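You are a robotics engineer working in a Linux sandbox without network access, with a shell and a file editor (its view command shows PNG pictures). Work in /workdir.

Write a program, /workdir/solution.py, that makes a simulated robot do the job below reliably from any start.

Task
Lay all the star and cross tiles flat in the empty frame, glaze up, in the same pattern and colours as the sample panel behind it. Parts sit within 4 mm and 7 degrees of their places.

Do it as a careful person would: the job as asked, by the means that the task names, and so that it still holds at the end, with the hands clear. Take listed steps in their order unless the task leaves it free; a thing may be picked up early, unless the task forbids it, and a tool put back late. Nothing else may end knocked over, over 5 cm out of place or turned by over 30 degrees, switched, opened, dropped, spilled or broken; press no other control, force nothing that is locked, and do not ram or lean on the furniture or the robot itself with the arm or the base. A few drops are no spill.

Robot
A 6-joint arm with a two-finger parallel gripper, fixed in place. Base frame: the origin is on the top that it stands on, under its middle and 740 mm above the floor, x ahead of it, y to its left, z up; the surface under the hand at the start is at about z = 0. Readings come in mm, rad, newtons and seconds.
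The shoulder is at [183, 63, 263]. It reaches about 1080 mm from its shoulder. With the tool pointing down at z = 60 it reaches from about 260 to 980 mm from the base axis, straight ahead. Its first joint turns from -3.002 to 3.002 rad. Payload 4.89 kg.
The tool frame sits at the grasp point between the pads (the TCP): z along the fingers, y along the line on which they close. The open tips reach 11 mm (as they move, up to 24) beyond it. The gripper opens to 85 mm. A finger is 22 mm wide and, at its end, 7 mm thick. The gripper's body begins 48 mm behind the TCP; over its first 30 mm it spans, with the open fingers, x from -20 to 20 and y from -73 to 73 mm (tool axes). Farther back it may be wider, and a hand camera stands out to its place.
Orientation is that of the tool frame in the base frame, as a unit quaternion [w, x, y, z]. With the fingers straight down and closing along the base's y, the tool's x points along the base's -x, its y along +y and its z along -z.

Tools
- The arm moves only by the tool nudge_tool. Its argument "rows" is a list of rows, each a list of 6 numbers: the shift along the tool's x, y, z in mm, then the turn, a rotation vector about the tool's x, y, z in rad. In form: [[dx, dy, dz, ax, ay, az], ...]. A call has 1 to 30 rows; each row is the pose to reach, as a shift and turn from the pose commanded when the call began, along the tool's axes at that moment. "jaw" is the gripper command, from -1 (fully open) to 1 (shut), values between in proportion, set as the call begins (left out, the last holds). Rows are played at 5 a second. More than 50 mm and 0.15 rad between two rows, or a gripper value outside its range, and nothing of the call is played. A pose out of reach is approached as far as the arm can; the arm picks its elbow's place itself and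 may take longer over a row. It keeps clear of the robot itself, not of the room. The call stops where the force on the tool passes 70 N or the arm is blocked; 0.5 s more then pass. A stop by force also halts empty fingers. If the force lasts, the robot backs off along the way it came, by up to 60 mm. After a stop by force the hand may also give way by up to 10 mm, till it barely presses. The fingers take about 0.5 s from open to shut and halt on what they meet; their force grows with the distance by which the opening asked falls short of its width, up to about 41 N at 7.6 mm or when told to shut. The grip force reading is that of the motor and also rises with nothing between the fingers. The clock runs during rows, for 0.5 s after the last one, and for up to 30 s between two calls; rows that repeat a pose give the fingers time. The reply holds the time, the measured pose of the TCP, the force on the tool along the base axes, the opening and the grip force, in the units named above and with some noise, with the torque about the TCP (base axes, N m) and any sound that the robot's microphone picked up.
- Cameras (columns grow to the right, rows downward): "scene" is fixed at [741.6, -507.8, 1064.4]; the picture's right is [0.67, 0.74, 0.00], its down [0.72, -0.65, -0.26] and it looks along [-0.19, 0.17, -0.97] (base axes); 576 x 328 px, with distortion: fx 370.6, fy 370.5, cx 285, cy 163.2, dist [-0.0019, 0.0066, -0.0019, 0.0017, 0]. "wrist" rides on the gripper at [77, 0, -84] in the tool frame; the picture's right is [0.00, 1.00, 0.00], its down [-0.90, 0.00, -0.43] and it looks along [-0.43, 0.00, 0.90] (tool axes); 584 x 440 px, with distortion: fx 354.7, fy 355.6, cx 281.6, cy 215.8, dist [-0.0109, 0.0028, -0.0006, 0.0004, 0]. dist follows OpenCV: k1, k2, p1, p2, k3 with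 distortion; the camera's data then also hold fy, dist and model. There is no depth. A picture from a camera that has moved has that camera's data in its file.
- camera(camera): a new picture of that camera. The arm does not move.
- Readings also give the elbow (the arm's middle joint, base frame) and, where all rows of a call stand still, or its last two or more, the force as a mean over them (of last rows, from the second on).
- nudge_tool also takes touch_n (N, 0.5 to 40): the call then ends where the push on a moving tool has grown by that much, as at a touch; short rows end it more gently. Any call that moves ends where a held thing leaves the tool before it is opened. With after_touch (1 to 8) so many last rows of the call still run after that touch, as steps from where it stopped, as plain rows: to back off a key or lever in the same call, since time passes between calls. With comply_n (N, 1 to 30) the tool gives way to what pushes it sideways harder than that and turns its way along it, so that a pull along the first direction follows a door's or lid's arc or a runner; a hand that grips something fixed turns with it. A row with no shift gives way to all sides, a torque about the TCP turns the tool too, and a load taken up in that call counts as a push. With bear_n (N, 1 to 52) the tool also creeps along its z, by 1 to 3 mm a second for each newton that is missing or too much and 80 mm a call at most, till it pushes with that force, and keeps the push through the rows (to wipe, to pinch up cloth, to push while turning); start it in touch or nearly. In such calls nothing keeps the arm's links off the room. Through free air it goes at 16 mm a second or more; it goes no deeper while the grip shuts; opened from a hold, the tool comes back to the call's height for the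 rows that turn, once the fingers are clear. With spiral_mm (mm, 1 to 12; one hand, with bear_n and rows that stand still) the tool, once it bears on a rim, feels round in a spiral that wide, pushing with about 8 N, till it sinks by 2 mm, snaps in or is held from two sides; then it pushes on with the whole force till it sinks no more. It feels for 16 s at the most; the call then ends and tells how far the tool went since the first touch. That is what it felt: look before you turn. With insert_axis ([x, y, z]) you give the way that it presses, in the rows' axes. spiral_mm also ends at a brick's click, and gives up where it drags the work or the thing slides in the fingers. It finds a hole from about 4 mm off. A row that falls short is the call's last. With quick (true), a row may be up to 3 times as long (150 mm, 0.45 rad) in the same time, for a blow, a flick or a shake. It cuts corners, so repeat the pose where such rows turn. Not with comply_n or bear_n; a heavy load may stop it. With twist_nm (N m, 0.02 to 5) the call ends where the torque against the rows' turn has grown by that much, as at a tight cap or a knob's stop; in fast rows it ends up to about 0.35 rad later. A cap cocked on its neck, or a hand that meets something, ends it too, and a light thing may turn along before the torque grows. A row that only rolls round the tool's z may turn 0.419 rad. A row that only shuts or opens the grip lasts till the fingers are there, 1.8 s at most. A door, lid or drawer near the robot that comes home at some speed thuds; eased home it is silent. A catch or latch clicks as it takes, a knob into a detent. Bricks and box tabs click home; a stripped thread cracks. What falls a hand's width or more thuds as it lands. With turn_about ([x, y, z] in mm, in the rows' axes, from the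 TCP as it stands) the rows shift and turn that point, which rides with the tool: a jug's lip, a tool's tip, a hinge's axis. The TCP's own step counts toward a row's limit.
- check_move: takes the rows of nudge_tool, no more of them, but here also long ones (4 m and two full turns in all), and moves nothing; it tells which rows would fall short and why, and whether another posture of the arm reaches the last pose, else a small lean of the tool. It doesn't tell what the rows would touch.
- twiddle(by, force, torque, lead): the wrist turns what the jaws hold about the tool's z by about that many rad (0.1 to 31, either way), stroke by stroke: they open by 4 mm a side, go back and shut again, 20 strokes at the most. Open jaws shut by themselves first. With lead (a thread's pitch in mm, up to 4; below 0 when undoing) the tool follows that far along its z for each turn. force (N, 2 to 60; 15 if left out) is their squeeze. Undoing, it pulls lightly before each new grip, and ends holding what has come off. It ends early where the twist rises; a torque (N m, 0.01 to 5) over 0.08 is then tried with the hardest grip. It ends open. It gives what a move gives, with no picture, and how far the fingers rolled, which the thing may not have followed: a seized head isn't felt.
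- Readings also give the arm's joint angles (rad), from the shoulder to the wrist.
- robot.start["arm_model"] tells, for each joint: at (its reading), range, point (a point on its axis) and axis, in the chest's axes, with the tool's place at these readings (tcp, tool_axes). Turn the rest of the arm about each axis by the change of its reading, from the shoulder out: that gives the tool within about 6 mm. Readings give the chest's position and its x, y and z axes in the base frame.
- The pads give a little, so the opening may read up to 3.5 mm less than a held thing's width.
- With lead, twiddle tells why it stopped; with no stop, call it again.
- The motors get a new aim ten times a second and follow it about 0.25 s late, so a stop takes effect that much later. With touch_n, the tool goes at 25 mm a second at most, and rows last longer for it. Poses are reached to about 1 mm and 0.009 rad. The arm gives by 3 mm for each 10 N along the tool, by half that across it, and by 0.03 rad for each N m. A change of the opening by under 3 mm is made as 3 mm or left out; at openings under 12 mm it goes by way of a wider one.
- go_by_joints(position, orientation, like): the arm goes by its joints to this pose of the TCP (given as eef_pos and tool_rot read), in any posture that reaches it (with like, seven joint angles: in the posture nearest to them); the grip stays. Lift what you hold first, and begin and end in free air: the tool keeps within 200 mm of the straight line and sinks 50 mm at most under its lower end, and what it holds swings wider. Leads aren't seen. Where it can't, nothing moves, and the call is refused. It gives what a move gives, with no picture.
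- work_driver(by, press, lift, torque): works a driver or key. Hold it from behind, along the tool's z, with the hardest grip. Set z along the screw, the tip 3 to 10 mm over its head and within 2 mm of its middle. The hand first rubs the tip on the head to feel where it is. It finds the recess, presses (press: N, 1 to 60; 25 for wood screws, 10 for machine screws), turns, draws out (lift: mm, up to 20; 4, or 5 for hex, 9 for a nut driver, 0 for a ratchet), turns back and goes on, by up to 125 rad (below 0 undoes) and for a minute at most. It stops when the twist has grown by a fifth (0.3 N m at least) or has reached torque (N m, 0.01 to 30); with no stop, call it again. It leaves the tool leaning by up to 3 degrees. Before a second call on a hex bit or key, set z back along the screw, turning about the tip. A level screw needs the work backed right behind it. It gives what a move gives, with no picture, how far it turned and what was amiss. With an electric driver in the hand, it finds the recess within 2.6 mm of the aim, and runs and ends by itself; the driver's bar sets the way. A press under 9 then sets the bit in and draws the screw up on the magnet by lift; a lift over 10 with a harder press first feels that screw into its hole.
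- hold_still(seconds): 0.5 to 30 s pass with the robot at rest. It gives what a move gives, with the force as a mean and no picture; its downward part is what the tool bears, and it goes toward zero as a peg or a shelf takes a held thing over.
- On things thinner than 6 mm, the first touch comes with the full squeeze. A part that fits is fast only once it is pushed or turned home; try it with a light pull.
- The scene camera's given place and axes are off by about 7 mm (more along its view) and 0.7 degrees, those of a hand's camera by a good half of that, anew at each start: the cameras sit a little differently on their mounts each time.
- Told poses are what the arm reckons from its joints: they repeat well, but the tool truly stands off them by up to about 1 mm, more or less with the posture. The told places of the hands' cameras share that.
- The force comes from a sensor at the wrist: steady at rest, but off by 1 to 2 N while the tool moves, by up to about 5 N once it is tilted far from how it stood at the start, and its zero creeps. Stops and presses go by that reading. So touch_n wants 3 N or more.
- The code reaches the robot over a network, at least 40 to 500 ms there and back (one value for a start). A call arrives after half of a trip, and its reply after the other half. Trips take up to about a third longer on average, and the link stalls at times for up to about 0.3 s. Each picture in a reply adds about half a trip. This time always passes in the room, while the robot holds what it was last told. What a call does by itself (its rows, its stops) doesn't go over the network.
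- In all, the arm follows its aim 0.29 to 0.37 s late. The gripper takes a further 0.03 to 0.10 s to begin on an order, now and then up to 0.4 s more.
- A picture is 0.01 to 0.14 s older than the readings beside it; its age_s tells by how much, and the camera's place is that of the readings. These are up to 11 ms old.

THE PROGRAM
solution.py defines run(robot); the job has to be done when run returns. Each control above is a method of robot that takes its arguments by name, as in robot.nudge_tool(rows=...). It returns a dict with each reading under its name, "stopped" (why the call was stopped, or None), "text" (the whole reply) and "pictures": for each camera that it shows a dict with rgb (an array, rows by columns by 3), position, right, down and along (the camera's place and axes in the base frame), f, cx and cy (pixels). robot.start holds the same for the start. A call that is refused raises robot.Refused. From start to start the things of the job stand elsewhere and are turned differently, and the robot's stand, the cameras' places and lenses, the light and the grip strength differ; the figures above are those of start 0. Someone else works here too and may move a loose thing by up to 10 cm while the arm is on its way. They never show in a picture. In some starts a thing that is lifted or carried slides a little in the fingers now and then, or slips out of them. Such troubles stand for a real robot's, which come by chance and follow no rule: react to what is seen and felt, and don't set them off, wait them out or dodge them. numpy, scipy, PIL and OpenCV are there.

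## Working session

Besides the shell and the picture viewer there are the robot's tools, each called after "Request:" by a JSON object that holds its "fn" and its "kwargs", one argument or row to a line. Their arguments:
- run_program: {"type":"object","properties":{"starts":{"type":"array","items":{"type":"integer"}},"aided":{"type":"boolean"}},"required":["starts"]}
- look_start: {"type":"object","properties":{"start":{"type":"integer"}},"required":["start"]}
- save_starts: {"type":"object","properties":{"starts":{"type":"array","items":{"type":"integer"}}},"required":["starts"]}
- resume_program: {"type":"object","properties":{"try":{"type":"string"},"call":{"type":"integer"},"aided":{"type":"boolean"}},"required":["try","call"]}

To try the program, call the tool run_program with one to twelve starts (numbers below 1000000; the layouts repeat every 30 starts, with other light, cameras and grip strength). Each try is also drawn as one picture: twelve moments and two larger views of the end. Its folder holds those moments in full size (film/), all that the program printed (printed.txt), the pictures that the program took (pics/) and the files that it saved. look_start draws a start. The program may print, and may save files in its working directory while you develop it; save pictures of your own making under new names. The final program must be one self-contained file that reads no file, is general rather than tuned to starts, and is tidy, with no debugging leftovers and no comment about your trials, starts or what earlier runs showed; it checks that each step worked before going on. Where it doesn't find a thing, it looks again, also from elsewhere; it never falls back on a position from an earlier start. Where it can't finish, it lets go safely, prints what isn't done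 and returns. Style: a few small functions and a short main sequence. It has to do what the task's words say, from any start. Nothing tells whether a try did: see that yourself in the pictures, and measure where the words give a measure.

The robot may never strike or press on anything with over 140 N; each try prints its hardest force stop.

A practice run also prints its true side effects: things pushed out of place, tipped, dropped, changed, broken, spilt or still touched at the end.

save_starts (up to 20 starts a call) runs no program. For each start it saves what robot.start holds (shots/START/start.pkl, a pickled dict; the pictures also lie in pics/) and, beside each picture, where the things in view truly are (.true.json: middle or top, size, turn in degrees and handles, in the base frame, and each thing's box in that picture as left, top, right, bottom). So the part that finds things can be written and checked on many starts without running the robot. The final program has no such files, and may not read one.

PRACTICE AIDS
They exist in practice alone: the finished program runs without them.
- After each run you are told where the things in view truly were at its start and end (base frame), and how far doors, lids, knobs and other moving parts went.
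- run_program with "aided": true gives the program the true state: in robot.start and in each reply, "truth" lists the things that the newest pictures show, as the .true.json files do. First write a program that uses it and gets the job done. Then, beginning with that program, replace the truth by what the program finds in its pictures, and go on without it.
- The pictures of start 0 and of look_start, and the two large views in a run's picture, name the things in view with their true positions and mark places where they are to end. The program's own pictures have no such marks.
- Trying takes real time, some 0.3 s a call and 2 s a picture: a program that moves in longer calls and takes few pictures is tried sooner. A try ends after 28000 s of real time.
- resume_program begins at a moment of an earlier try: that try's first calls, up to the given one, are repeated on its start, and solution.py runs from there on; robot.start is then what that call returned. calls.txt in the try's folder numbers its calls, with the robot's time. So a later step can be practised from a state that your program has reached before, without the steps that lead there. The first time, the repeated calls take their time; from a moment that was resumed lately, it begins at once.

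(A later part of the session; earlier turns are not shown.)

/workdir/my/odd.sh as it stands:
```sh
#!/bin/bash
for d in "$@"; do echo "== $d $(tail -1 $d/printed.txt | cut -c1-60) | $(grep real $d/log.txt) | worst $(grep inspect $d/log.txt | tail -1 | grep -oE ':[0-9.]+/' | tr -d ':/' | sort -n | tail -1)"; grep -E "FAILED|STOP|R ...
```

Request:
{"fn": "run_program", "kwargs": {
  "starts": [76,106,91,101,104,90,92,93,94,95,96,97]
}}

```text
start 76: the program ran to its end; ended at 627 s after 380 calls; force stops 0; side effects: none; picture: runs/031_start76/film.png
truly, at the start (base frame, mm): tile frame middle [562.0, -176.0, 13.0], turned -44.0 degrees; corner tile middle [595.0, 15.0, 7.0], turned -42.0 degrees; corner tile middle [638.0, -52.0, 7.0], turned -46.0 degrees; corner tile middle [717.0, -101.0, 7.0], turned -25.0 degrees; corner tile middle [767.0, -139.0, 7.0], turned -62.0 degrees; edge tile middle [757.0, -307.0, 7.0], turned -40.0 degrees; edge tile middle [808.0, -265.0, 7.0], turned -35.0 degrees; edge tile middle [846.0, -188.0, 7.0], turned -33.0 degrees; edge tile middle [835.0, -421.0, 7.0], turned -18.0 degrees; edge tile middle [887.0, -341.0, 7.0], turned -60.0 degrees; edge tile middle [974.0, -156.0, 7.0], turned -74.0 degrees; yellow star tile middle [287.0, -170.0, 7.0], turned -72.0 degrees; blue star tile middle [547.0, 79.0, 7.0], turned -39.0 degrees; blue star tile middle [252.0, -44.0, 7.0], turned -58.0 degrees; white star tile middle [444.0, -1.0, 7.0], turned -28.0 degrees; cross tile middle [674.0, -375.0, 7.0], turned 168.0 degrees
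truly, at the end (base frame, mm): tile frame middle [562.0, -176.0, 13.0], turned -44.0 degrees; corner tile middle [676.0, -202.0, 23.0], turned 136.0 degrees; corner tile middle [593.0, -289.0, 23.0], turned 46.0 degrees; corner tile middle [448.0, -149.0, 23.0], turned -44.0 degrees; corner tile middle [532.0, -64.0, 23.0], turned -134.0 degrees; edge tile middle [490.0, -107.0, 23.0], turned -134.0 degrees; edge tile middle [491.0, -191.0, 23.0], turned -44.0 degrees; edge tile middle [549.0, -247.0, 23.0], turned -44.0 degrees; edge tile middle [633.0, -160.0, 23.0], turned 136.0 degrees; edge tile middle [575.0, -105.0, 23.0], turned 136.0 degrees; edge tile middle [634.0, -245.0, 23.0], turned 45.0 degrees; white star tile middle [477.0, -149.0, 23.0], turned -89.0 degrees; yellow star tile middle [590.0, -147.0, 23.0], turned -44.0 degrees; blue star tile middle [593.0, -261.0, 23.0], turned -89.0 degrees; blue star tile middle [532.0, -93.0, 23.0], turned -44.0 degrees; yellow star tile middle [535.0, -205.0, 23.0], turned -90.0 degrees
All tiles lie in the frame as in the sample.

start 106: the program ran to its end; ended at 589 s after 336 calls; force stops 0; side effects: none; picture: runs/031_start106/film.png
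truly, at the start (base frame, mm): tile frame middle [562.0, -176.0, 13.0], turned -44.0 degrees; corner tile middle [595.0, 16.0, 7.0], turned -42.0 degrees; corner tile middle [638.0, -51.0, 7.0], turned -46.0 degrees; corner tile middle [717.0, -101.0, 7.0], turned -25.0 degrees; corner tile middle [767.0, -139.0, 7.0], turned -62.0 degrees; edge tile middle [757.0, -307.0, 7.0], turned -40.0 degrees; edge tile middle [808.0, -265.0, 7.0], turned -35.0 degrees; edge tile middle [846.0, -188.0, 7.0], turned -33.0 degrees; edge tile middle [835.0, -421.0, 7.0], turned -18.0 degrees; edge tile middle [887.0, -340.0, 7.0], turned -60.0 degrees; edge tile middle [974.0, -156.0, 7.0], turned -74.0 degrees; white star tile middle [364.0, 68.0, 7.0], turned -42.0 degrees; yellow star tile middle [287.0, -170.0, 7.0], turned -72.0 degrees; blue star tile middle [547.0, 80.0, 7.0], turned -39.0 degrees; blue star tile middle [252.0, -44.0, 7.0], turned -58.0 degrees; yellow star tile middle [466.0, 162.0, 7.0], turned -37.0 degrees
truly, at the end (base frame, mm): tile frame middle [562.0, -176.0, 13.0], turned -44.0 degrees; corner tile middle [676.0, -203.0, 23.0], turned 136.0 degrees; corner tile middle [592.0, -289.0, 23.0], turned 47.0 degrees; corner tile middle [447.0, -149.0, 23.0], turned -45.0 degrees; corner tile middle [532.0, -62.0, 23.0], turned -135.0 degrees; edge tile middle [491.0, -107.0, 23.0], turned -134.0 degrees; edge tile middle [491.0, -192.0, 23.0], turned -44.0 degrees; edge tile middle [549.0, -247.0, 23.0], turned -44.0 degrees; edge tile middle [632.0, -161.0, 23.0], turned 136.0 degrees; edge tile middle [574.0, -105.0, 23.0], turned 136.0 degrees; edge tile middle [634.0, -246.0, 23.0], turned 46.0 degrees; white star tile middle [477.0,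 -150.0, 23.0], turned -44.0 degrees; yellow star tile middle [590.0, -148.0, 23.0], turned -44.0 degrees; blue star tile middle [593.0, -260.0, 23.0], turned -89.0 degrees; blue star tile middle [533.0, -92.0, 23.0], turned -44.0 degrees; yellow star tile middle [534.0, -205.0, 23.0], turned -89.0 degrees
All tiles lie in the frame as in the sample.

start 91: the program ran to its end; ended at 506 s after 316 calls; force stops 0; side effects: none; picture: runs/031_start91/film.png
truly, at the start (base frame, mm): tile frame middle [567.0, -182.0, 13.0], turned -44.0 degrees; corner tile middle [595.0, -9.0, 7.0], turned -56.0 degrees; corner tile middle [651.0, -52.0, 7.0], turned -40.0 degrees; corner tile middle [725.0, -72.0, 7.0], turned -23.0 degrees; corner tile middle [793.0, -134.0, 7.0], turned -58.0 degrees; edge tile middle [745.0, -302.0, 7.0], turned -42.0 degrees; edge tile middle [786.0, -253.0, 7.0], turned -34.0 degrees; edge tile middle [852.0, -212.0, 7.0], turned -42.0 degrees; edge tile middle [762.0, -440.0, 7.0], turned -32.0 degrees; edge tile middle [860.0, -417.0, 7.0], turned -46.0 degrees; edge tile middle [902.0, -349.0, 7.0], turned -141.0 degrees; white star tile middle [369.0, 67.0, 7.0], turned -42.0 degrees; yellow star tile middle [361.0, -231.0, 7.0], turned -75.0 degrees; blue star tile middle [548.0, 93.0, 7.0], turned -16.0 degrees; blue star tile middle [247.0, -77.0, 7.0], turned -68.0 degrees; yellow star tile middle [424.0, 191.0, 7.0], turned -17.0 degrees
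truly, at the end (base frame, mm): tile frame middle [567.0, -182.0, 13.0], turned -44.0 degrees; corner tile middle [682.0, -210.0, 23.0], turned 136.0 degrees; corner tile middle [596.0, -295.0, 23.0], turned 46.0 degrees; corner tile middle [452.0, -155.0, 23.0], turned -45.0 degrees; corner tile middle [538.0, -70.0, 23.0], turned -136.0 degrees; edge tile middle [495.0, -112.0, 23.0], turned -135.0 degrees; edge tile middle [497.0, -198.0, 23.0], turned -45.0 degrees; edge tile middle [553.0, -254.0, 23.0], turned -44.0 degrees; edge tile middle [581.0, -112.0, 23.0], turned 135.0 degrees; edge tile middle [639.0, -252.0, 23.0], turned 46.0 degrees; edge tile middle [638.0, -168.0, 23.0], turned 136.0 degrees; white star tile middle [481.0, -156.0, 23.0], turned -45.0 degrees; yellow star tile middle [595.0, -153.0, 23.0], turned -44.0 degrees; blue star tile middle [597.0, -266.0, 23.0], turned -44.0 degrees; blue star tile middle [538.0, -100.0, 23.0], turned -45.0 degrees; yellow star tile middle [539.0, -211.0, 23.0], turned -44.0 degrees
All tiles lie in the frame as in the sample.

start 101: the program ran to its end; ended at 654 s after 395 calls; force stops 0; side effects: none; picture: runs/031_start101/film.png
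truly, at the start (base frame, mm): tile frame middle [566.0, -184.0, 13.0], turned -45.0 degrees; corner tile middle [602.0, 26.0, 7.0], turned -27.0 degrees; corner tile middle [642.0, -30.0, 7.0], turned -66.0 degrees; corner tile middle [713.0, -95.0, 7.0], turned -10.0 degrees; corner tile middle [785.0, -136.0, 7.0], turned -54.0 degrees; edge tile middle [723.0, -377.0, 7.0], turned -56.0 degrees; edge tile middle [777.0, -250.0, 7.0], turned -45.0 degrees; edge tile middle [846.0, -192.0, 7.0], turned -12.0 degrees; edge tile middle [850.0, -412.0, 7.0], turned -60.0 degrees; edge tile middle [873.0, -336.0, 7.0], turned 132.0 degrees; edge tile middle [943.0, -252.0, 7.0], turned -9.0 degrees; white star tile middle [342.0, 90.0, 7.0], turned -52.0 degrees; yellow star tile middle [365.0, -268.0, 7.0], turned -27.0 degrees; blue star tile middle [546.0, 96.0, 7.0], turned -26.0 degrees; blue star tile middle [341.0, -55.0, 7.0], turned -49.0 degrees; yellow star tile middle [452.0, 172.0, 7.0], turned -21.0 degrees
truly, at the end (base frame, mm): tile frame middle [566.0, -184.0, 13.0], turned -45.0 degrees; corner tile middle [678.0, -213.0, 23.0], turned 135.0 degrees; corner tile middle [594.0, -296.0, 23.0], turned 45.0 degrees; corner tile middle [453.0, -155.0, 23.0], turned -46.0 degrees; corner tile middle [537.0, -71.0, 23.0], turned -136.0 degrees; edge tile middle [579.0, -114.0, 23.0], turned 135.0 degrees; edge tile middle [495.0, -114.0, 23.0], turned -135.0 degrees; edge tile middle [496.0, -198.0, 23.0], turned -45.0 degrees; edge tile middle [635.0, -170.0, 23.0], turned 135.0 degrees; edge tile middle [552.0, -254.0, 23.0], turned -45.0 degrees; edge tile middle [636.0, -255.0, 23.0], turned 45.0 degrees; white star tile middle [481.0, -155.0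, 23.0], turned -90.0 degrees; yellow star tile middle [592.0, -156.0, 23.0], turned 0.0 degrees; blue star tile middle [536.0, -98.0, 23.0], turned -45.0 degrees; blue star tile middle [594.0, -268.0, 23.0], turned -45.0 degrees; yellow star tile middle [538.0, -212.0, 23.0], turned -45.0 degrees
All tiles lie in the frame as in the sample.

start 104: the program ran to its end; ended at 555 s after 347 calls; force stops 0; side effects: none; picture: runs/031_start104/film.png
truly, at the start (base frame, mm): tile frame middle [536.0, 219.0, 13.0], turned 1.0 degrees; corner tile middle [408.0, 383.0, 7.0], turned -64.0 degrees; corner tile middle [493.0, 373.0, 7.0], turned 22.0 degrees; corner tile middle [570.0, 399.0, 7.0], turned 17.0 degrees; corner tile middle [658.0, 399.0, 7.0], turned 7.0 degrees; edge tile middle [734.0, 267.0, 7.0], turned -5.0 degrees; edge tile middle [730.0, 337.0, 7.0], turned 0.0 degrees; edge tile middle [758.0, 413.0, 7.0], turned 21.0 degrees; edge tile middle [891.0, 255.0, 7.0], turned -2.0 degrees; edge tile middle [860.0, 331.0, 7.0], turned 159.0 degrees; edge tile middle [868.0, 414.0, 7.0], turned -18.0 degrees; white star tile middle [206.0, 259.0, 7.0], turned -11.0 degrees; yellow star tile middle [317.0, 129.0, 7.0], turned -18.0 degrees; blue star tile middle [315.0, 370.0, 7.0], turned 17.0 degrees; blue star tile middle [197.0, 149.0, 7.0], turned 4.0 degrees; yellow star tile middle [279.0, 481.0, 7.0], turned 22.0 degrees
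truly, at the end (base frame, mm): tile frame middle [536.0, 219.0, 13.0], turned 1.0 degrees; corner tile middle [637.0, 282.0, 23.0], turned -180.0 degrees; corner tile middle [638.0, 160.0, 23.0], turned 91.0 degrees; corner tile middle [437.0, 157.0, 23.0], turned 1.0 degrees; corner tile middle [436.0, 278.0, 23.0], turned -90.0 degrees; edge tile middle [436.0, 218.0, 23.0], turned -89.0 degrees; edge tile middle [497.0, 157.0, 23.0], turned 1.0 degrees; edge tile middle [578.0, 159.0, 23.0], turned 1.0 degrees; edge tile middle [496.0, 279.0, 23.0], turned -179.0 degrees; edge tile middle [576.0, 280.0, 23.0], turned -179.0 degrees; edge tile middle [636.0, 220.0, 23.0], turned 90.0 degrees; white star tile middle [457.0, 178.0, 23.0], turned -44.0 degrees; yellow star tile middle [535.0, 259.0, 23.0], turned 1.0 degrees; blue star tile middle [617.0, 180.0, 23.0], turned 1.0 degrees; blue star tile middle [456.0, 257.0, 23.0], turned 46.0 degrees; yellow star tile middle [538.0, 179.0, 23.0], turned -44.0 degrees
All tiles lie in the frame as in the sample.

start 90: the program ran to its end; ended at 605 s after 363 calls; force stops 0; side effects: none; picture: runs/031_start90/film.png
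truly, at the start (base frame, mm): tile frame middle [542.0, -233.0, 13.0], turned 0.0 degrees; corner tile middle [417.0, -47.0, 7.0], turned -16.0 degrees; corner tile middle [498.0, -92.0, 7.0], turned 12.0 degrees; corner tile middle [571.0, -81.0, 7.0], turned 14.0 degrees; corner tile middle [634.0, -82.0, 7.0], turned -7.0 degrees; edge tile middle [754.0, -231.0, 7.0], turned -10.0 degrees; edge tile middle [743.0, -134.0, 7.0], turned -5.0 degrees; edge tile middle [732.0, -27.0, 7.0], turned 9.0 degrees; edge tile middle [851.0, -218.0, 7.0], turned 17.0 degrees; edge tile middle [900.0, -132.0, 7.0], turned 11.0 degrees; edge tile middle [849.0, -48.0, 7.0], turned -74.0 degrees; white star tile middle [187.0, -188.0, 7.0], turned -3.0 degrees; yellow star tile middle [328.0, -373.0, 7.0], turned -11.0 degrees; blue star tile middle [314.0, -84.0, 7.0], turned 9.0 degrees; blue star tile middle [187.0, -334.0, 7.0], turned -7.0 degrees; yellow star tile middle [201.0, -49.0, 7.0], turned -9.0 degrees
truly, at the end (base frame, mm): tile frame middle [523.0, -319.0, 13.0], turned 1.0 degrees; corner tile middle [621.0, -256.0, 23.0], turned -179.0 degrees; corner tile middle [624.0, -376.0, 23.0], turned 92.0 degrees; corner tile middle [424.0, -381.0, 23.0], turned 1.0 degrees; corner tile middle [421.0, -263.0, 23.0], turned -89.0 degrees; edge tile middle [424.0, -321.0, 23.0], turned -88.0 degrees; edge tile middle [484.0, -379.0, 23.0], turned 1.0 degrees; edge tile middle [564.0, -378.0, 23.0], turned 1.0 degrees; edge tile middle [482.0, -261.0, 23.0], turned -178.0 degrees; edge tile middle [621.0, -317.0, 23.0], turned 91.0 degrees; edge tile middle [562.0, -259.0, 23.0], turned -178.0 degrees; white star tile middle [444.0, -361.0, 23.0], turned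 1.0 degrees; yellow star tile middle [521.0, -279.0, 23.0], turned 2.0 degrees; blue star tile middle [602.0, -358.0, 23.0], turned 2.0 degrees; blue star tile middle [443.0, -282.0, 23.0], turned 47.0 degrees; yellow star tile middle [524.0, -358.0, 23.0], turned 2.0 degrees
All tiles lie in the frame as in the sample.

start 92: the program ran to its end; ended at 647 s after 338 calls; force stops 0; side effects: none; picture: runs/031_start92/film.png
truly, at the start (base frame, mm): tile frame middle [278.0, -537.0, 13.0], turned -94.0 degrees; corner tile middle [433.0, -427.0, 7.0], turned -64.0 degrees; corner tile middle [470.0, -502.0, 7.0], turned -103.0 degrees; corner tile middle [428.0, -581.0, 7.0], turned -78.0 degrees; corner tile middle [427.0, -654.0, 7.0], turned -88.0 degrees; edge tile middle [312.0, -739.0, 7.0], turned -83.0 degrees; edge tile middle [377.0, -740.0, 7.0], turned -100.0 degrees; edge tile middle [499.0, -744.0, 7.0], turned -107.0 degrees; edge tile middle [266.0, -901.0, 7.0], turned -74.0 degrees; edge tile middle [374.0, -872.0, 7.0], turned -115.0 degrees; edge tile middle [511.0, -864.0, 7.0], turned -68.0 degrees; white star tile middle [301.0, -191.0, 7.0], turned -84.0 degrees; yellow star tile middle [200.0, -318.0, 7.0], turned -106.0 degrees; blue star tile middle [458.0, -345.0, 7.0], turned -86.0 degrees; blue star tile middle [190.0, -161.0, 7.0], turned -103.0 degrees; yellow star tile middle [448.0, -178.0, 7.0], turned -68.0 degrees
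truly, at the end (base frame, mm): tile frame middle [278.0, -537.0, 13.0], turned -94.0 degrees; corner tile middle [210.0, -633.0, 23.0], turned -4.0 degrees; corner tile middle [330.0, -641.0, 23.0], turned 85.0 degrees; corner tile middle [225.0, -432.0, 23.0], turned -94.0 degrees; corner tile middle [346.0, -441.0, 23.0], turned 176.0 degrees; edge tile middle [285.0, -436.0, 23.0], turned 176.0 degrees; edge tile middle [221.0, -492.0, 23.0], turned -94.0 degrees; edge tile middle [215.0, -572.0, 23.0], turned -94.0 degrees; edge tile middle [335.0, -580.0, 23.0], turned 86.0 degrees; edge tile middle [341.0, -501.0, 23.0], turned 86.0 degrees; edge tile middle [270.0, -636.0, 23.0], turned -5.0 degrees; white star tile middle [244.0, -454.0, 23.0], turned -94.0 degrees; yellow star tile middle [317.0, -541.0, 23.0], turned -95.0 degrees; blue star tile middle [231.0, -613.0, 23.0], turned -139.0 degrees; blue star tile middle [323.0, -459.0, 23.0], turned -94.0 degrees; yellow star tile middle [237.0, -533.0, 23.0], turned -94.0 degrees
All tiles lie in the frame as in the sample.

start 93: the program ran to its end; ended at 552 s after 354 calls; force stops 0; side effects: none; picture: runs/031_start93/film.png
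truly, at the start (base frame, mm): tile frame middle [527.0, 227.0, 13.0], turned 4.0 degrees; corner tile middle [407.0, 394.0, 7.0], turned -43.0 degrees; corner tile middle [483.0, 374.0, 7.0], turned -9.0 degrees; corner tile middle [579.0, 390.0, 7.0], turned 133.0 degrees; corner tile middle [666.0, 407.0, 7.0], turned 10.0 degrees; edge tile middle [765.0, 170.0, 7.0], turned -177.0 degrees; edge tile middle [732.0, 274.0, 7.0], turned 11.0 degrees; edge tile middle [745.0, 356.0, 7.0], turned -7.0 degrees; edge tile middle [836.0, 268.0, 7.0], turned -4.0 degrees; edge tile middle [897.0, 336.0, 7.0], turned -3.0 degrees; edge tile middle [831.0, 502.0, 7.0], turned -5.0 degrees; white star tile middle [208.0, 255.0, 7.0], turned 6.0 degrees; yellow star tile middle [317.0, 135.0, 7.0], turned -15.0 degrees; blue star tile middle [315.0, 370.0, 7.0], turned 17.0 degrees; blue star tile middle [200.0, 137.0, 7.0], turned -4.0 degrees; yellow star tile middle [180.0, 421.0, 7.0], turned -1.0 degrees
truly, at the end (base frame, mm): tile frame middle [527.0, 227.0, 13.0], turned 4.0 degrees; corner tile middle [625.0, 294.0, 23.0], turned -176.0 degrees; corner tile middle [633.0, 172.0, 23.0], turned 93.0 degrees; corner tile middle [430.0, 161.0, 23.0], turned 4.0 degrees; corner tile middle [423.0, 282.0, 23.0], turned -87.0 degrees; edge tile middle [484.0, 286.0, 23.0], turned -176.0 degrees; edge tile middle [428.0, 222.0, 23.0], turned -87.0 degrees; edge tile middle [491.0, 164.0, 23.0], turned 3.0 degrees; edge tile middle [572.0, 169.0, 23.0], turned 3.0 degrees; edge tile middle [563.0, 290.0, 23.0], turned -177.0 degrees; edge tile middle [626.0, 234.0, 23.0], turned 94.0 degrees; white star tile middle [451.0, 183.0, 23.0], turned -41.0 degrees; yellow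 star tile middle [526.0, 268.0, 23.0], turned 4.0 degrees; blue star tile middle [610.0, 193.0, 23.0], turned 3.0 degrees; blue star tile middle [447.0, 264.0, 23.0], turned 3.0 degrees; yellow star tile middle [531.0, 188.0, 23.0], turned -41.0 degrees
All tiles lie in the frame as in the sample.

start 94: the program ran to its end; ended at 28 s after 16 calls; force stops 0; side effects: none; picture: runs/031_start94/film.png
truly, at the start (base frame, mm): tile frame middle [533.0, -269.0, 13.0], turned 2.0 degrees; corner tile middle [424.0, -64.0, 7.0], turned -15.0 degrees; corner tile middle [503.0, -87.0, 7.0], turned -135.0 degrees; corner tile middle [648.0, -129.0, 7.0], turned 7.0 degrees; corner tile middle [589.0, -40.0, 7.0], turned -35.0 degrees; edge tile middle [744.0, -220.0, 7.0], turned 8.0 degrees; edge tile middle [756.0, -128.0, 7.0], turned -11.0 degrees; edge tile middle [757.0, -22.0, 7.0], turned 14.0 degrees; edge tile middle [852.0, -226.0, 7.0], turned -8.0 degrees; edge tile middle [892.0, -116.0, 7.0], turned 19.0 degrees; edge tile middle [862.0, -37.0, 7.0], turned 13.0 degrees; white star tile middle [205.0, -186.0, 7.0], turned 2.0 degrees; yellow star tile middle [313.0, -351.0, 7.0], turned -24.0 degrees; blue star tile middle [322.0, -55.0, 7.0], turned 18.0 degrees; blue star tile middle [173.0, -289.0, 7.0], turned -11.0 degrees; yellow star tile middle [205.0, -82.0, 7.0], turned 5.0 degrees
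truly, at the end (base frame, mm): tile frame middle [533.0, -269.0, 13.0], turned 2.0 degrees; corner tile middle [424.0, -64.0, 7.0], turned -15.0 degrees; corner tile middle [503.0, -87.0, 7.0], turned -135.0 degrees; corner tile middle [648.0, -129.0, 7.0], turned 7.0 degrees; corner tile middle [589.0, -40.0, 7.0], turned -35.0 degrees; edge tile middle [744.0, -220.0, 7.0], turned 8.0 degrees; edge tile middle [756.0, -128.0, 7.0], turned -11.0 degrees; edge tile middle [757.0, -22.0, 7.0], turned 14.0 degrees; edge tile middle [852.0, -226.0, 7.0], turned -8.0 degrees; edge tile middle [892.0, -116.0, 7.0], turned 19.0 degrees; edge tile middle [862.0, -37.0, 7.0], turned 13.0 degrees; white star tile middle [205.0, -186.0, 7.0], turned 2.0 degrees; yellow star tile middle [313.0, -351.0, 7.0], turned -24.0 degrees; blue star tile middle [322.0, -55.0, 7.0], turned 18.0 degrees; blue star tile middle [173.0, -289.0, 7.0], turned -11.0 degrees; yellow star tile middle [205.0, -82.0, 7.0], turned 5.0 degrees
Stopped: the empty frame wasn't found
Not done: no tile was laid.

start 95: the program ran to its end; ended at 612 s after 339 calls; force stops 0; side effects: none; picture: runs/031_start95/film.png
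truly, at the start (base frame, mm): tile frame middle [184.0, 566.0, 13.0], turned 45.0 degrees; corner tile middle [-8.0, 606.0, 7.0], turned 54.0 degrees; corner tile middle [55.0, 655.0, 7.0], turned 71.0 degrees; corner tile middle [96.0, 703.0, 7.0], turned 63.0 degrees; corner tile middle [148.0, 757.0, 7.0], turned 140.0 degrees; edge tile middle [403.0, 718.0, 7.0], turned 85.0 degrees; edge tile middle [272.0, 798.0, 7.0], turned 28.0 degrees; edge tile middle [208.0, 848.0, 7.0], turned 29.0 degrees; edge tile middle [456.0, 806.0, 7.0], turned 77.0 degrees; edge tile middle [398.0, 883.0, 7.0], turned 51.0 degrees; edge tile middle [326.0, 938.0, 7.0], turned 74.0 degrees; white star tile middle [-77.0, 367.0, 7.0], turned 42.0 degrees; yellow star tile middle [64.0, 362.0, 7.0], turned 45.0 degrees; blue star tile middle [-81.0, 525.0, 7.0], turned 56.0 degrees; blue star tile middle [-19.0, 244.0, 7.0], turned 27.0 degrees; yellow star tile middle [-202.0, 450.0, 7.0], turned 68.0 degrees
truly, at the end (base frame, mm): tile frame middle [184.0, 566.0, 13.0], turned 45.0 degrees; corner tile middle [212.0, 680.0, 23.0], turned -135.0 degrees; corner tile middle [297.0, 593.0, 23.0], turned 135.0 degrees; corner tile middle [156.0, 451.0, 23.0], turned 45.0 degrees; corner tile middle [71.0, 538.0, 23.0], turned -45.0 degrees; edge tile middle [114.0, 581.0, 23.0], turned -135.0 degrees; edge tile middle [112.0, 495.0, 23.0], turned -46.0 degrees; edge tile middle [198.0, 494.0, 23.0], turned 44.0 degrees; edge tile middle [170.0, 637.0, 23.0], turned -135.0 degrees; edge tile middle [254.0, 551.0, 23.0], turned 45.0 degrees; edge tile middle [254.0, 636.0, 23.0], turned 136.0 degrees; white star tile middle [155.0, 480.0, 23.0], turned 0.0 degrees; yellow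 star tile middle [156.0, 594.0, 23.0], turned 45.0 degrees; blue star tile middle [269.0, 594.0, 23.0], turned 45.0 degrees; blue star tile middle [99.0, 538.0, 23.0], turned 0.0 degrees; yellow star tile middle [212.0, 536.0, 23.0], turned 45.0 degrees
All tiles lie in the frame as in the sample.

start 96: the program ran to its end; ended at 550 s after 334 calls; force stops 0; side effects: none; picture: runs/031_start96/film.png
truly, at the start (base frame, mm): tile frame middle [215.0, 541.0, 13.0], turned 51.0 degrees; corner tile middle [-3.0, 616.0, 7.0], turned 41.0 degrees; corner tile middle [69.0, 611.0, 7.0], turned 40.0 degrees; corner tile middle [54.0, 694.0, 7.0], turned 69.0 degrees; corner tile middle [110.0, 775.0, 7.0], turned 39.0 degrees; edge tile middle [338.0, 708.0, 7.0], turned 24.0 degrees; edge tile middle [258.0, 794.0, 7.0], turned 37.0 degrees; edge tile middle [189.0, 838.0, 7.0], turned 31.0 degrees; edge tile middle [413.0, 782.0, 7.0], turned -124.0 degrees; edge tile middle [376.0, 860.0, 7.0], turned 69.0 degrees; edge tile middle [191.0, 955.0, 7.0], turned 28.0 degrees; white star tile middle [-84.0, 352.0, 7.0], turned 49.0 degrees; yellow star tile middle [82.0, 367.0, 7.0], turned -118.0 degrees; blue star tile middle [-104.0, 561.0, 7.0], turned 34.0 degrees; blue star tile middle [127.0, 259.0, 7.0], turned 55.0 degrees; yellow star tile middle [-154.0, 451.0, 7.0], turned 61.0 degrees
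truly, at the end (base frame, mm): tile frame middle [215.0, 541.0, 13.0], turned 51.0 degrees; corner tile middle [232.0, 658.0, 23.0], turned -129.0 degrees; corner tile middle [326.0, 582.0, 23.0], turned 141.0 degrees; corner tile middle [198.0, 426.0, 23.0], turned 52.0 degrees; corner tile middle [104.0, 502.0, 23.0], turned -38.0 degrees; edge tile middle [152.0, 465.0, 23.0], turned -39.0 degrees; edge tile middle [236.0, 472.0, 23.0], turned 51.0 degrees; edge tile middle [286.0, 534.0, 23.0], turned 51.0 degrees; edge tile middle [143.0, 547.0, 23.0], turned -129.0 degrees; edge tile middle [194.0, 610.0, 23.0], turned -130.0 degrees; edge tile middle [278.0, 619.0, 23.0], turned 142.0 degrees; white star tile middle [195.0, 454.0, 23.0], turned 6.0 degrees; yellow star tile middle [184.0, 567.0, 23.0], turned -129.0 degrees; blue star tile middle [133.0, 505.0, 23.0], turned 6.0 degrees; blue star tile middle [296.0, 578.0, 23.0], turned 51.0 degrees; yellow star tile middle [245.0, 516.0, 23.0], turned 6.0 degrees
All tiles lie in the frame as in the sample.

start 97: the program ran to its end; ended at 537 s after 342 calls; force stops 0; side effects: none; picture: runs/031_start97/film.png
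truly, at the start (base frame, mm): tile frame middle [525.0, -248.0, 13.0], turned 3.0 degrees; corner tile middle [422.0, -75.0, 7.0], turned 0.0 degrees; corner tile middle [487.0, -57.0, 7.0], turned 114.0 degrees; corner tile middle [564.0, -78.0, 7.0], turned -25.0 degrees; corner tile middle [637.0, -74.0, 7.0], turned -2.0 degrees; edge tile middle [756.0, -265.0, 7.0], turned -6.0 degrees; edge tile middle [738.0, -130.0, 7.0], turned -34.0 degrees; edge tile middle [762.0, 12.0, 7.0], turned 26.0 degrees; edge tile middle [868.0, -291.0, 7.0], turned 21.0 degrees; edge tile middle [903.0, -136.0, 7.0], turned 12.0 degrees; edge tile middle [772.0, 87.0, 7.0], turned -8.0 degrees; white star tile middle [176.0, -192.0, 7.0], turned 4.0 degrees; yellow star tile middle [317.0, -320.0, 7.0], turned -18.0 degrees; blue star tile middle [332.0, -73.0, 7.0], turned -7.0 degrees; blue star tile middle [178.0, -300.0, 7.0], turned -12.0 degrees; yellow star tile middle [216.0, -43.0, 7.0], turned 28.0 degrees
truly, at the end (base frame, mm): tile frame middle [525.0, -248.0, 13.0], turned 3.0 degrees; corner tile middle [624.0, -182.0, 23.0], turned -177.0 degrees; corner tile middle [630.0, -303.0, 23.0], turned 92.0 degrees; corner tile middle [428.0, -313.0, 23.0], turned 0.0 degrees; corner tile middle [423.0, -192.0, 23.0], turned -87.0 degrees; edge tile middle [482.0, -189.0, 23.0], turned -178.0 degrees; edge tile middle [425.0, -253.0, 23.0], turned -88.0 degrees; edge tile middle [489.0, -310.0, 23.0], turned 3.0 degrees; edge tile middle [563.0, -185.0, 23.0], turned -177.0 degrees; edge tile middle [568.0, -307.0, 23.0], turned 3.0 degrees; edge tile middle [626.0, -243.0, 23.0], turned 93.0 degrees; white star tile middle [449.0, -291.0, 23.0], turned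 48.0 degrees; yellow star tile middle [524.0, -208.0, 23.0], turned 3.0 degrees; blue star tile middle [608.0, -284.0, 23.0], turned 2.0 degrees; blue star tile middle [444.0, -212.0, 23.0], turned 48.0 degrees; yellow star tile middle [526.0, -287.0, 23.0], turned 3.0 degrees
All tiles lie in the frame as in the sample.
```

```bash
cd /workdir && W=150 my/odd.sh runs/031_*; cat runs/031_start94/log.txt; cat runs/031_start94/calls.txt | cut -c1-200; ls runs/031_start94/pics
```

```text
== runs/031_start101 All tiles lie in the frame as in the sample. | [395 653s] real 843 cpu 38 | worst 2.5
[167 297s] STOP row 1: touch [555.5, -250.7, 46.4] [0.3, 0.2, 0.5] 21.3
[198 348s] STOP row 9: touch [593.3, -211.6, 47.8] [0.6, 0.4, 0.9] 51.7
[279 479s] STOP row 9: touch [633.1, -256.4, 53.8] [-0.2, 0.6, 0.9] 0.0
[282 484s]   SLID edge@[ 647.1 -270.1   30. ] y45.2 s0.0
[286 489s] LOOK_FOR [ 635.7 -255.   101.2] {'edge': 1} -> {} []
[351 590s] STOP row 9: the held thing left the tool [479.9, -156.0, 60.1] [0.0, 0.7, -0.1] 63.3
[352 591s]   LAY FAILED 12 63.3
[354 593s] LOOK_FOR [ 479.9 -155.9   60.1] {'white': 1} -> {} ['white@[435.7 -80.5  28.5] y15.9 s25.2']
[362 602s] CLOSE white@[435.7 -80.4  28.5] y16.0 s25.1 -> white@[435.2 -80.3  27.8] y16.1 s25.3
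== runs/031_start104 All tiles lie in the frame as in the sample. | [347 555s] real 727 cpu 30 | worst 1.4
== runs/031_start106 All tiles lie in the frame as in the sample. | [336 588s] real 744 cpu 31 | worst 1.1
[56 106s]   grasp FAILED [ 764.9 -124.7   82.7]
[58 108s] CLOSE corner@[ 740.7 -130.8   14. ] y-61.8 s0.0 -> None
== runs/031_start76 All tiles lie in the frame as in the sample. | [380 627s] real 788 cpu 37 | worst 1.4
[76 129s]   grasp FAILED [ 765.4 -125.3   81.8]
[78 131s] CLOSE corner@[ 741.8 -131.6   14. ] y-61.6 s0.0 -> None
[254 434s] STOP row 5: the held thing left the tool [545.7, -102.8, 62.6] [0.2, 0.6, 0.1] 63.2
[255 435s]   LAY FAILED 17 63.2
[263 443s] LOOK_FOR [ 545.7 -102.8   62.5] {'white': 1} -> {'white': 1} []
== runs/031_start90 All tiles lie in the frame as in the sample. | [363 605s] real 783 cpu 31 | worst 2.1
[31 61s] FRAME REFOUND False [ 523.1 -318.8   -0. ] 1.38
== runs/031_start91 All tiles lie in the frame as in the sample. | [316 506s] real 661 cpu 29 | worst 2.2
== runs/031_start92 All tiles lie in the frame as in the sample. | [338 646s] real 799 cpu 30 | worst 1.5
== runs/031_start93 All tiles lie in the frame as in the sample. | [354 552s] real 727 cpu 32 | worst 2.1
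[65 114s] CLOSE edge@[738.1 254.3  14. ] y11.6 s0.0 -> None
== runs/031_start94 Not done: no tile was laid. | [16 28s] real 41 cpu 6 | worst 
== runs/031_start95 All tiles lie in the frame as in the sample. | [339 612s] real 781 cpu 31 | worst 1.9
[77 140s]   grasp FAILED [153.7 771.4  82.1]
[79 142s] CLOSE corner@[175.6 759.8  14. ] y140.0 s0.0 -> None
== runs/031_start96 All tiles lie in the frame as in the sample. | [334 550s] real 719 cpu 31 | worst 2.0
[103 172s]   grasp FAILED [ 94.1 770.3  81.9]
[105 174s] CLOSE corner@[106.1 747.5  14. ] y38.9 s0.0 -> None
== runs/031_start97 All tiles lie in the frame as in the sample. | [342 537s] real 703 cpu 31 | worst 2.1
[179 296s] STOP row 10: touch [568.3, -302.4, 45.5] [-0.5, -1.0, -0.5] 21.4
[16 28s] real 41 cpu 6
1 4.4 s nudge_tool
2 4.5 s camera
3 4.6 s camera
4 8.5 s nudge_tool
5 8.6 s camera
6 8.7 s camera
7 12.9 s nudge_tool
8 12.9 s camera
9 13.1 s camera
10 16.9 s nudge_tool
11 16.9 s camera
12 17.0 s camera
13 23.2 s nudge_tool
14 28.1 s nudge_tool
15 28.1 s camera
16 28.2 s camera
000_scene.json
000_scene.png
000_wrist.json
000_wrist.png
002_scene.json
002_scene.png
003_wrist.json
003_wrist.png
005_scene.json
005_scene.png
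006_wrist.json
006_wrist.png
008_scene.json
008_scene.png
009_wrist.json
009_wrist.png
011_scene.json
011_scene.png
012_wrist.json
012_wrist.png
016_scene.json
016_scene.png
017_wrist.json
017_wrist.png
```

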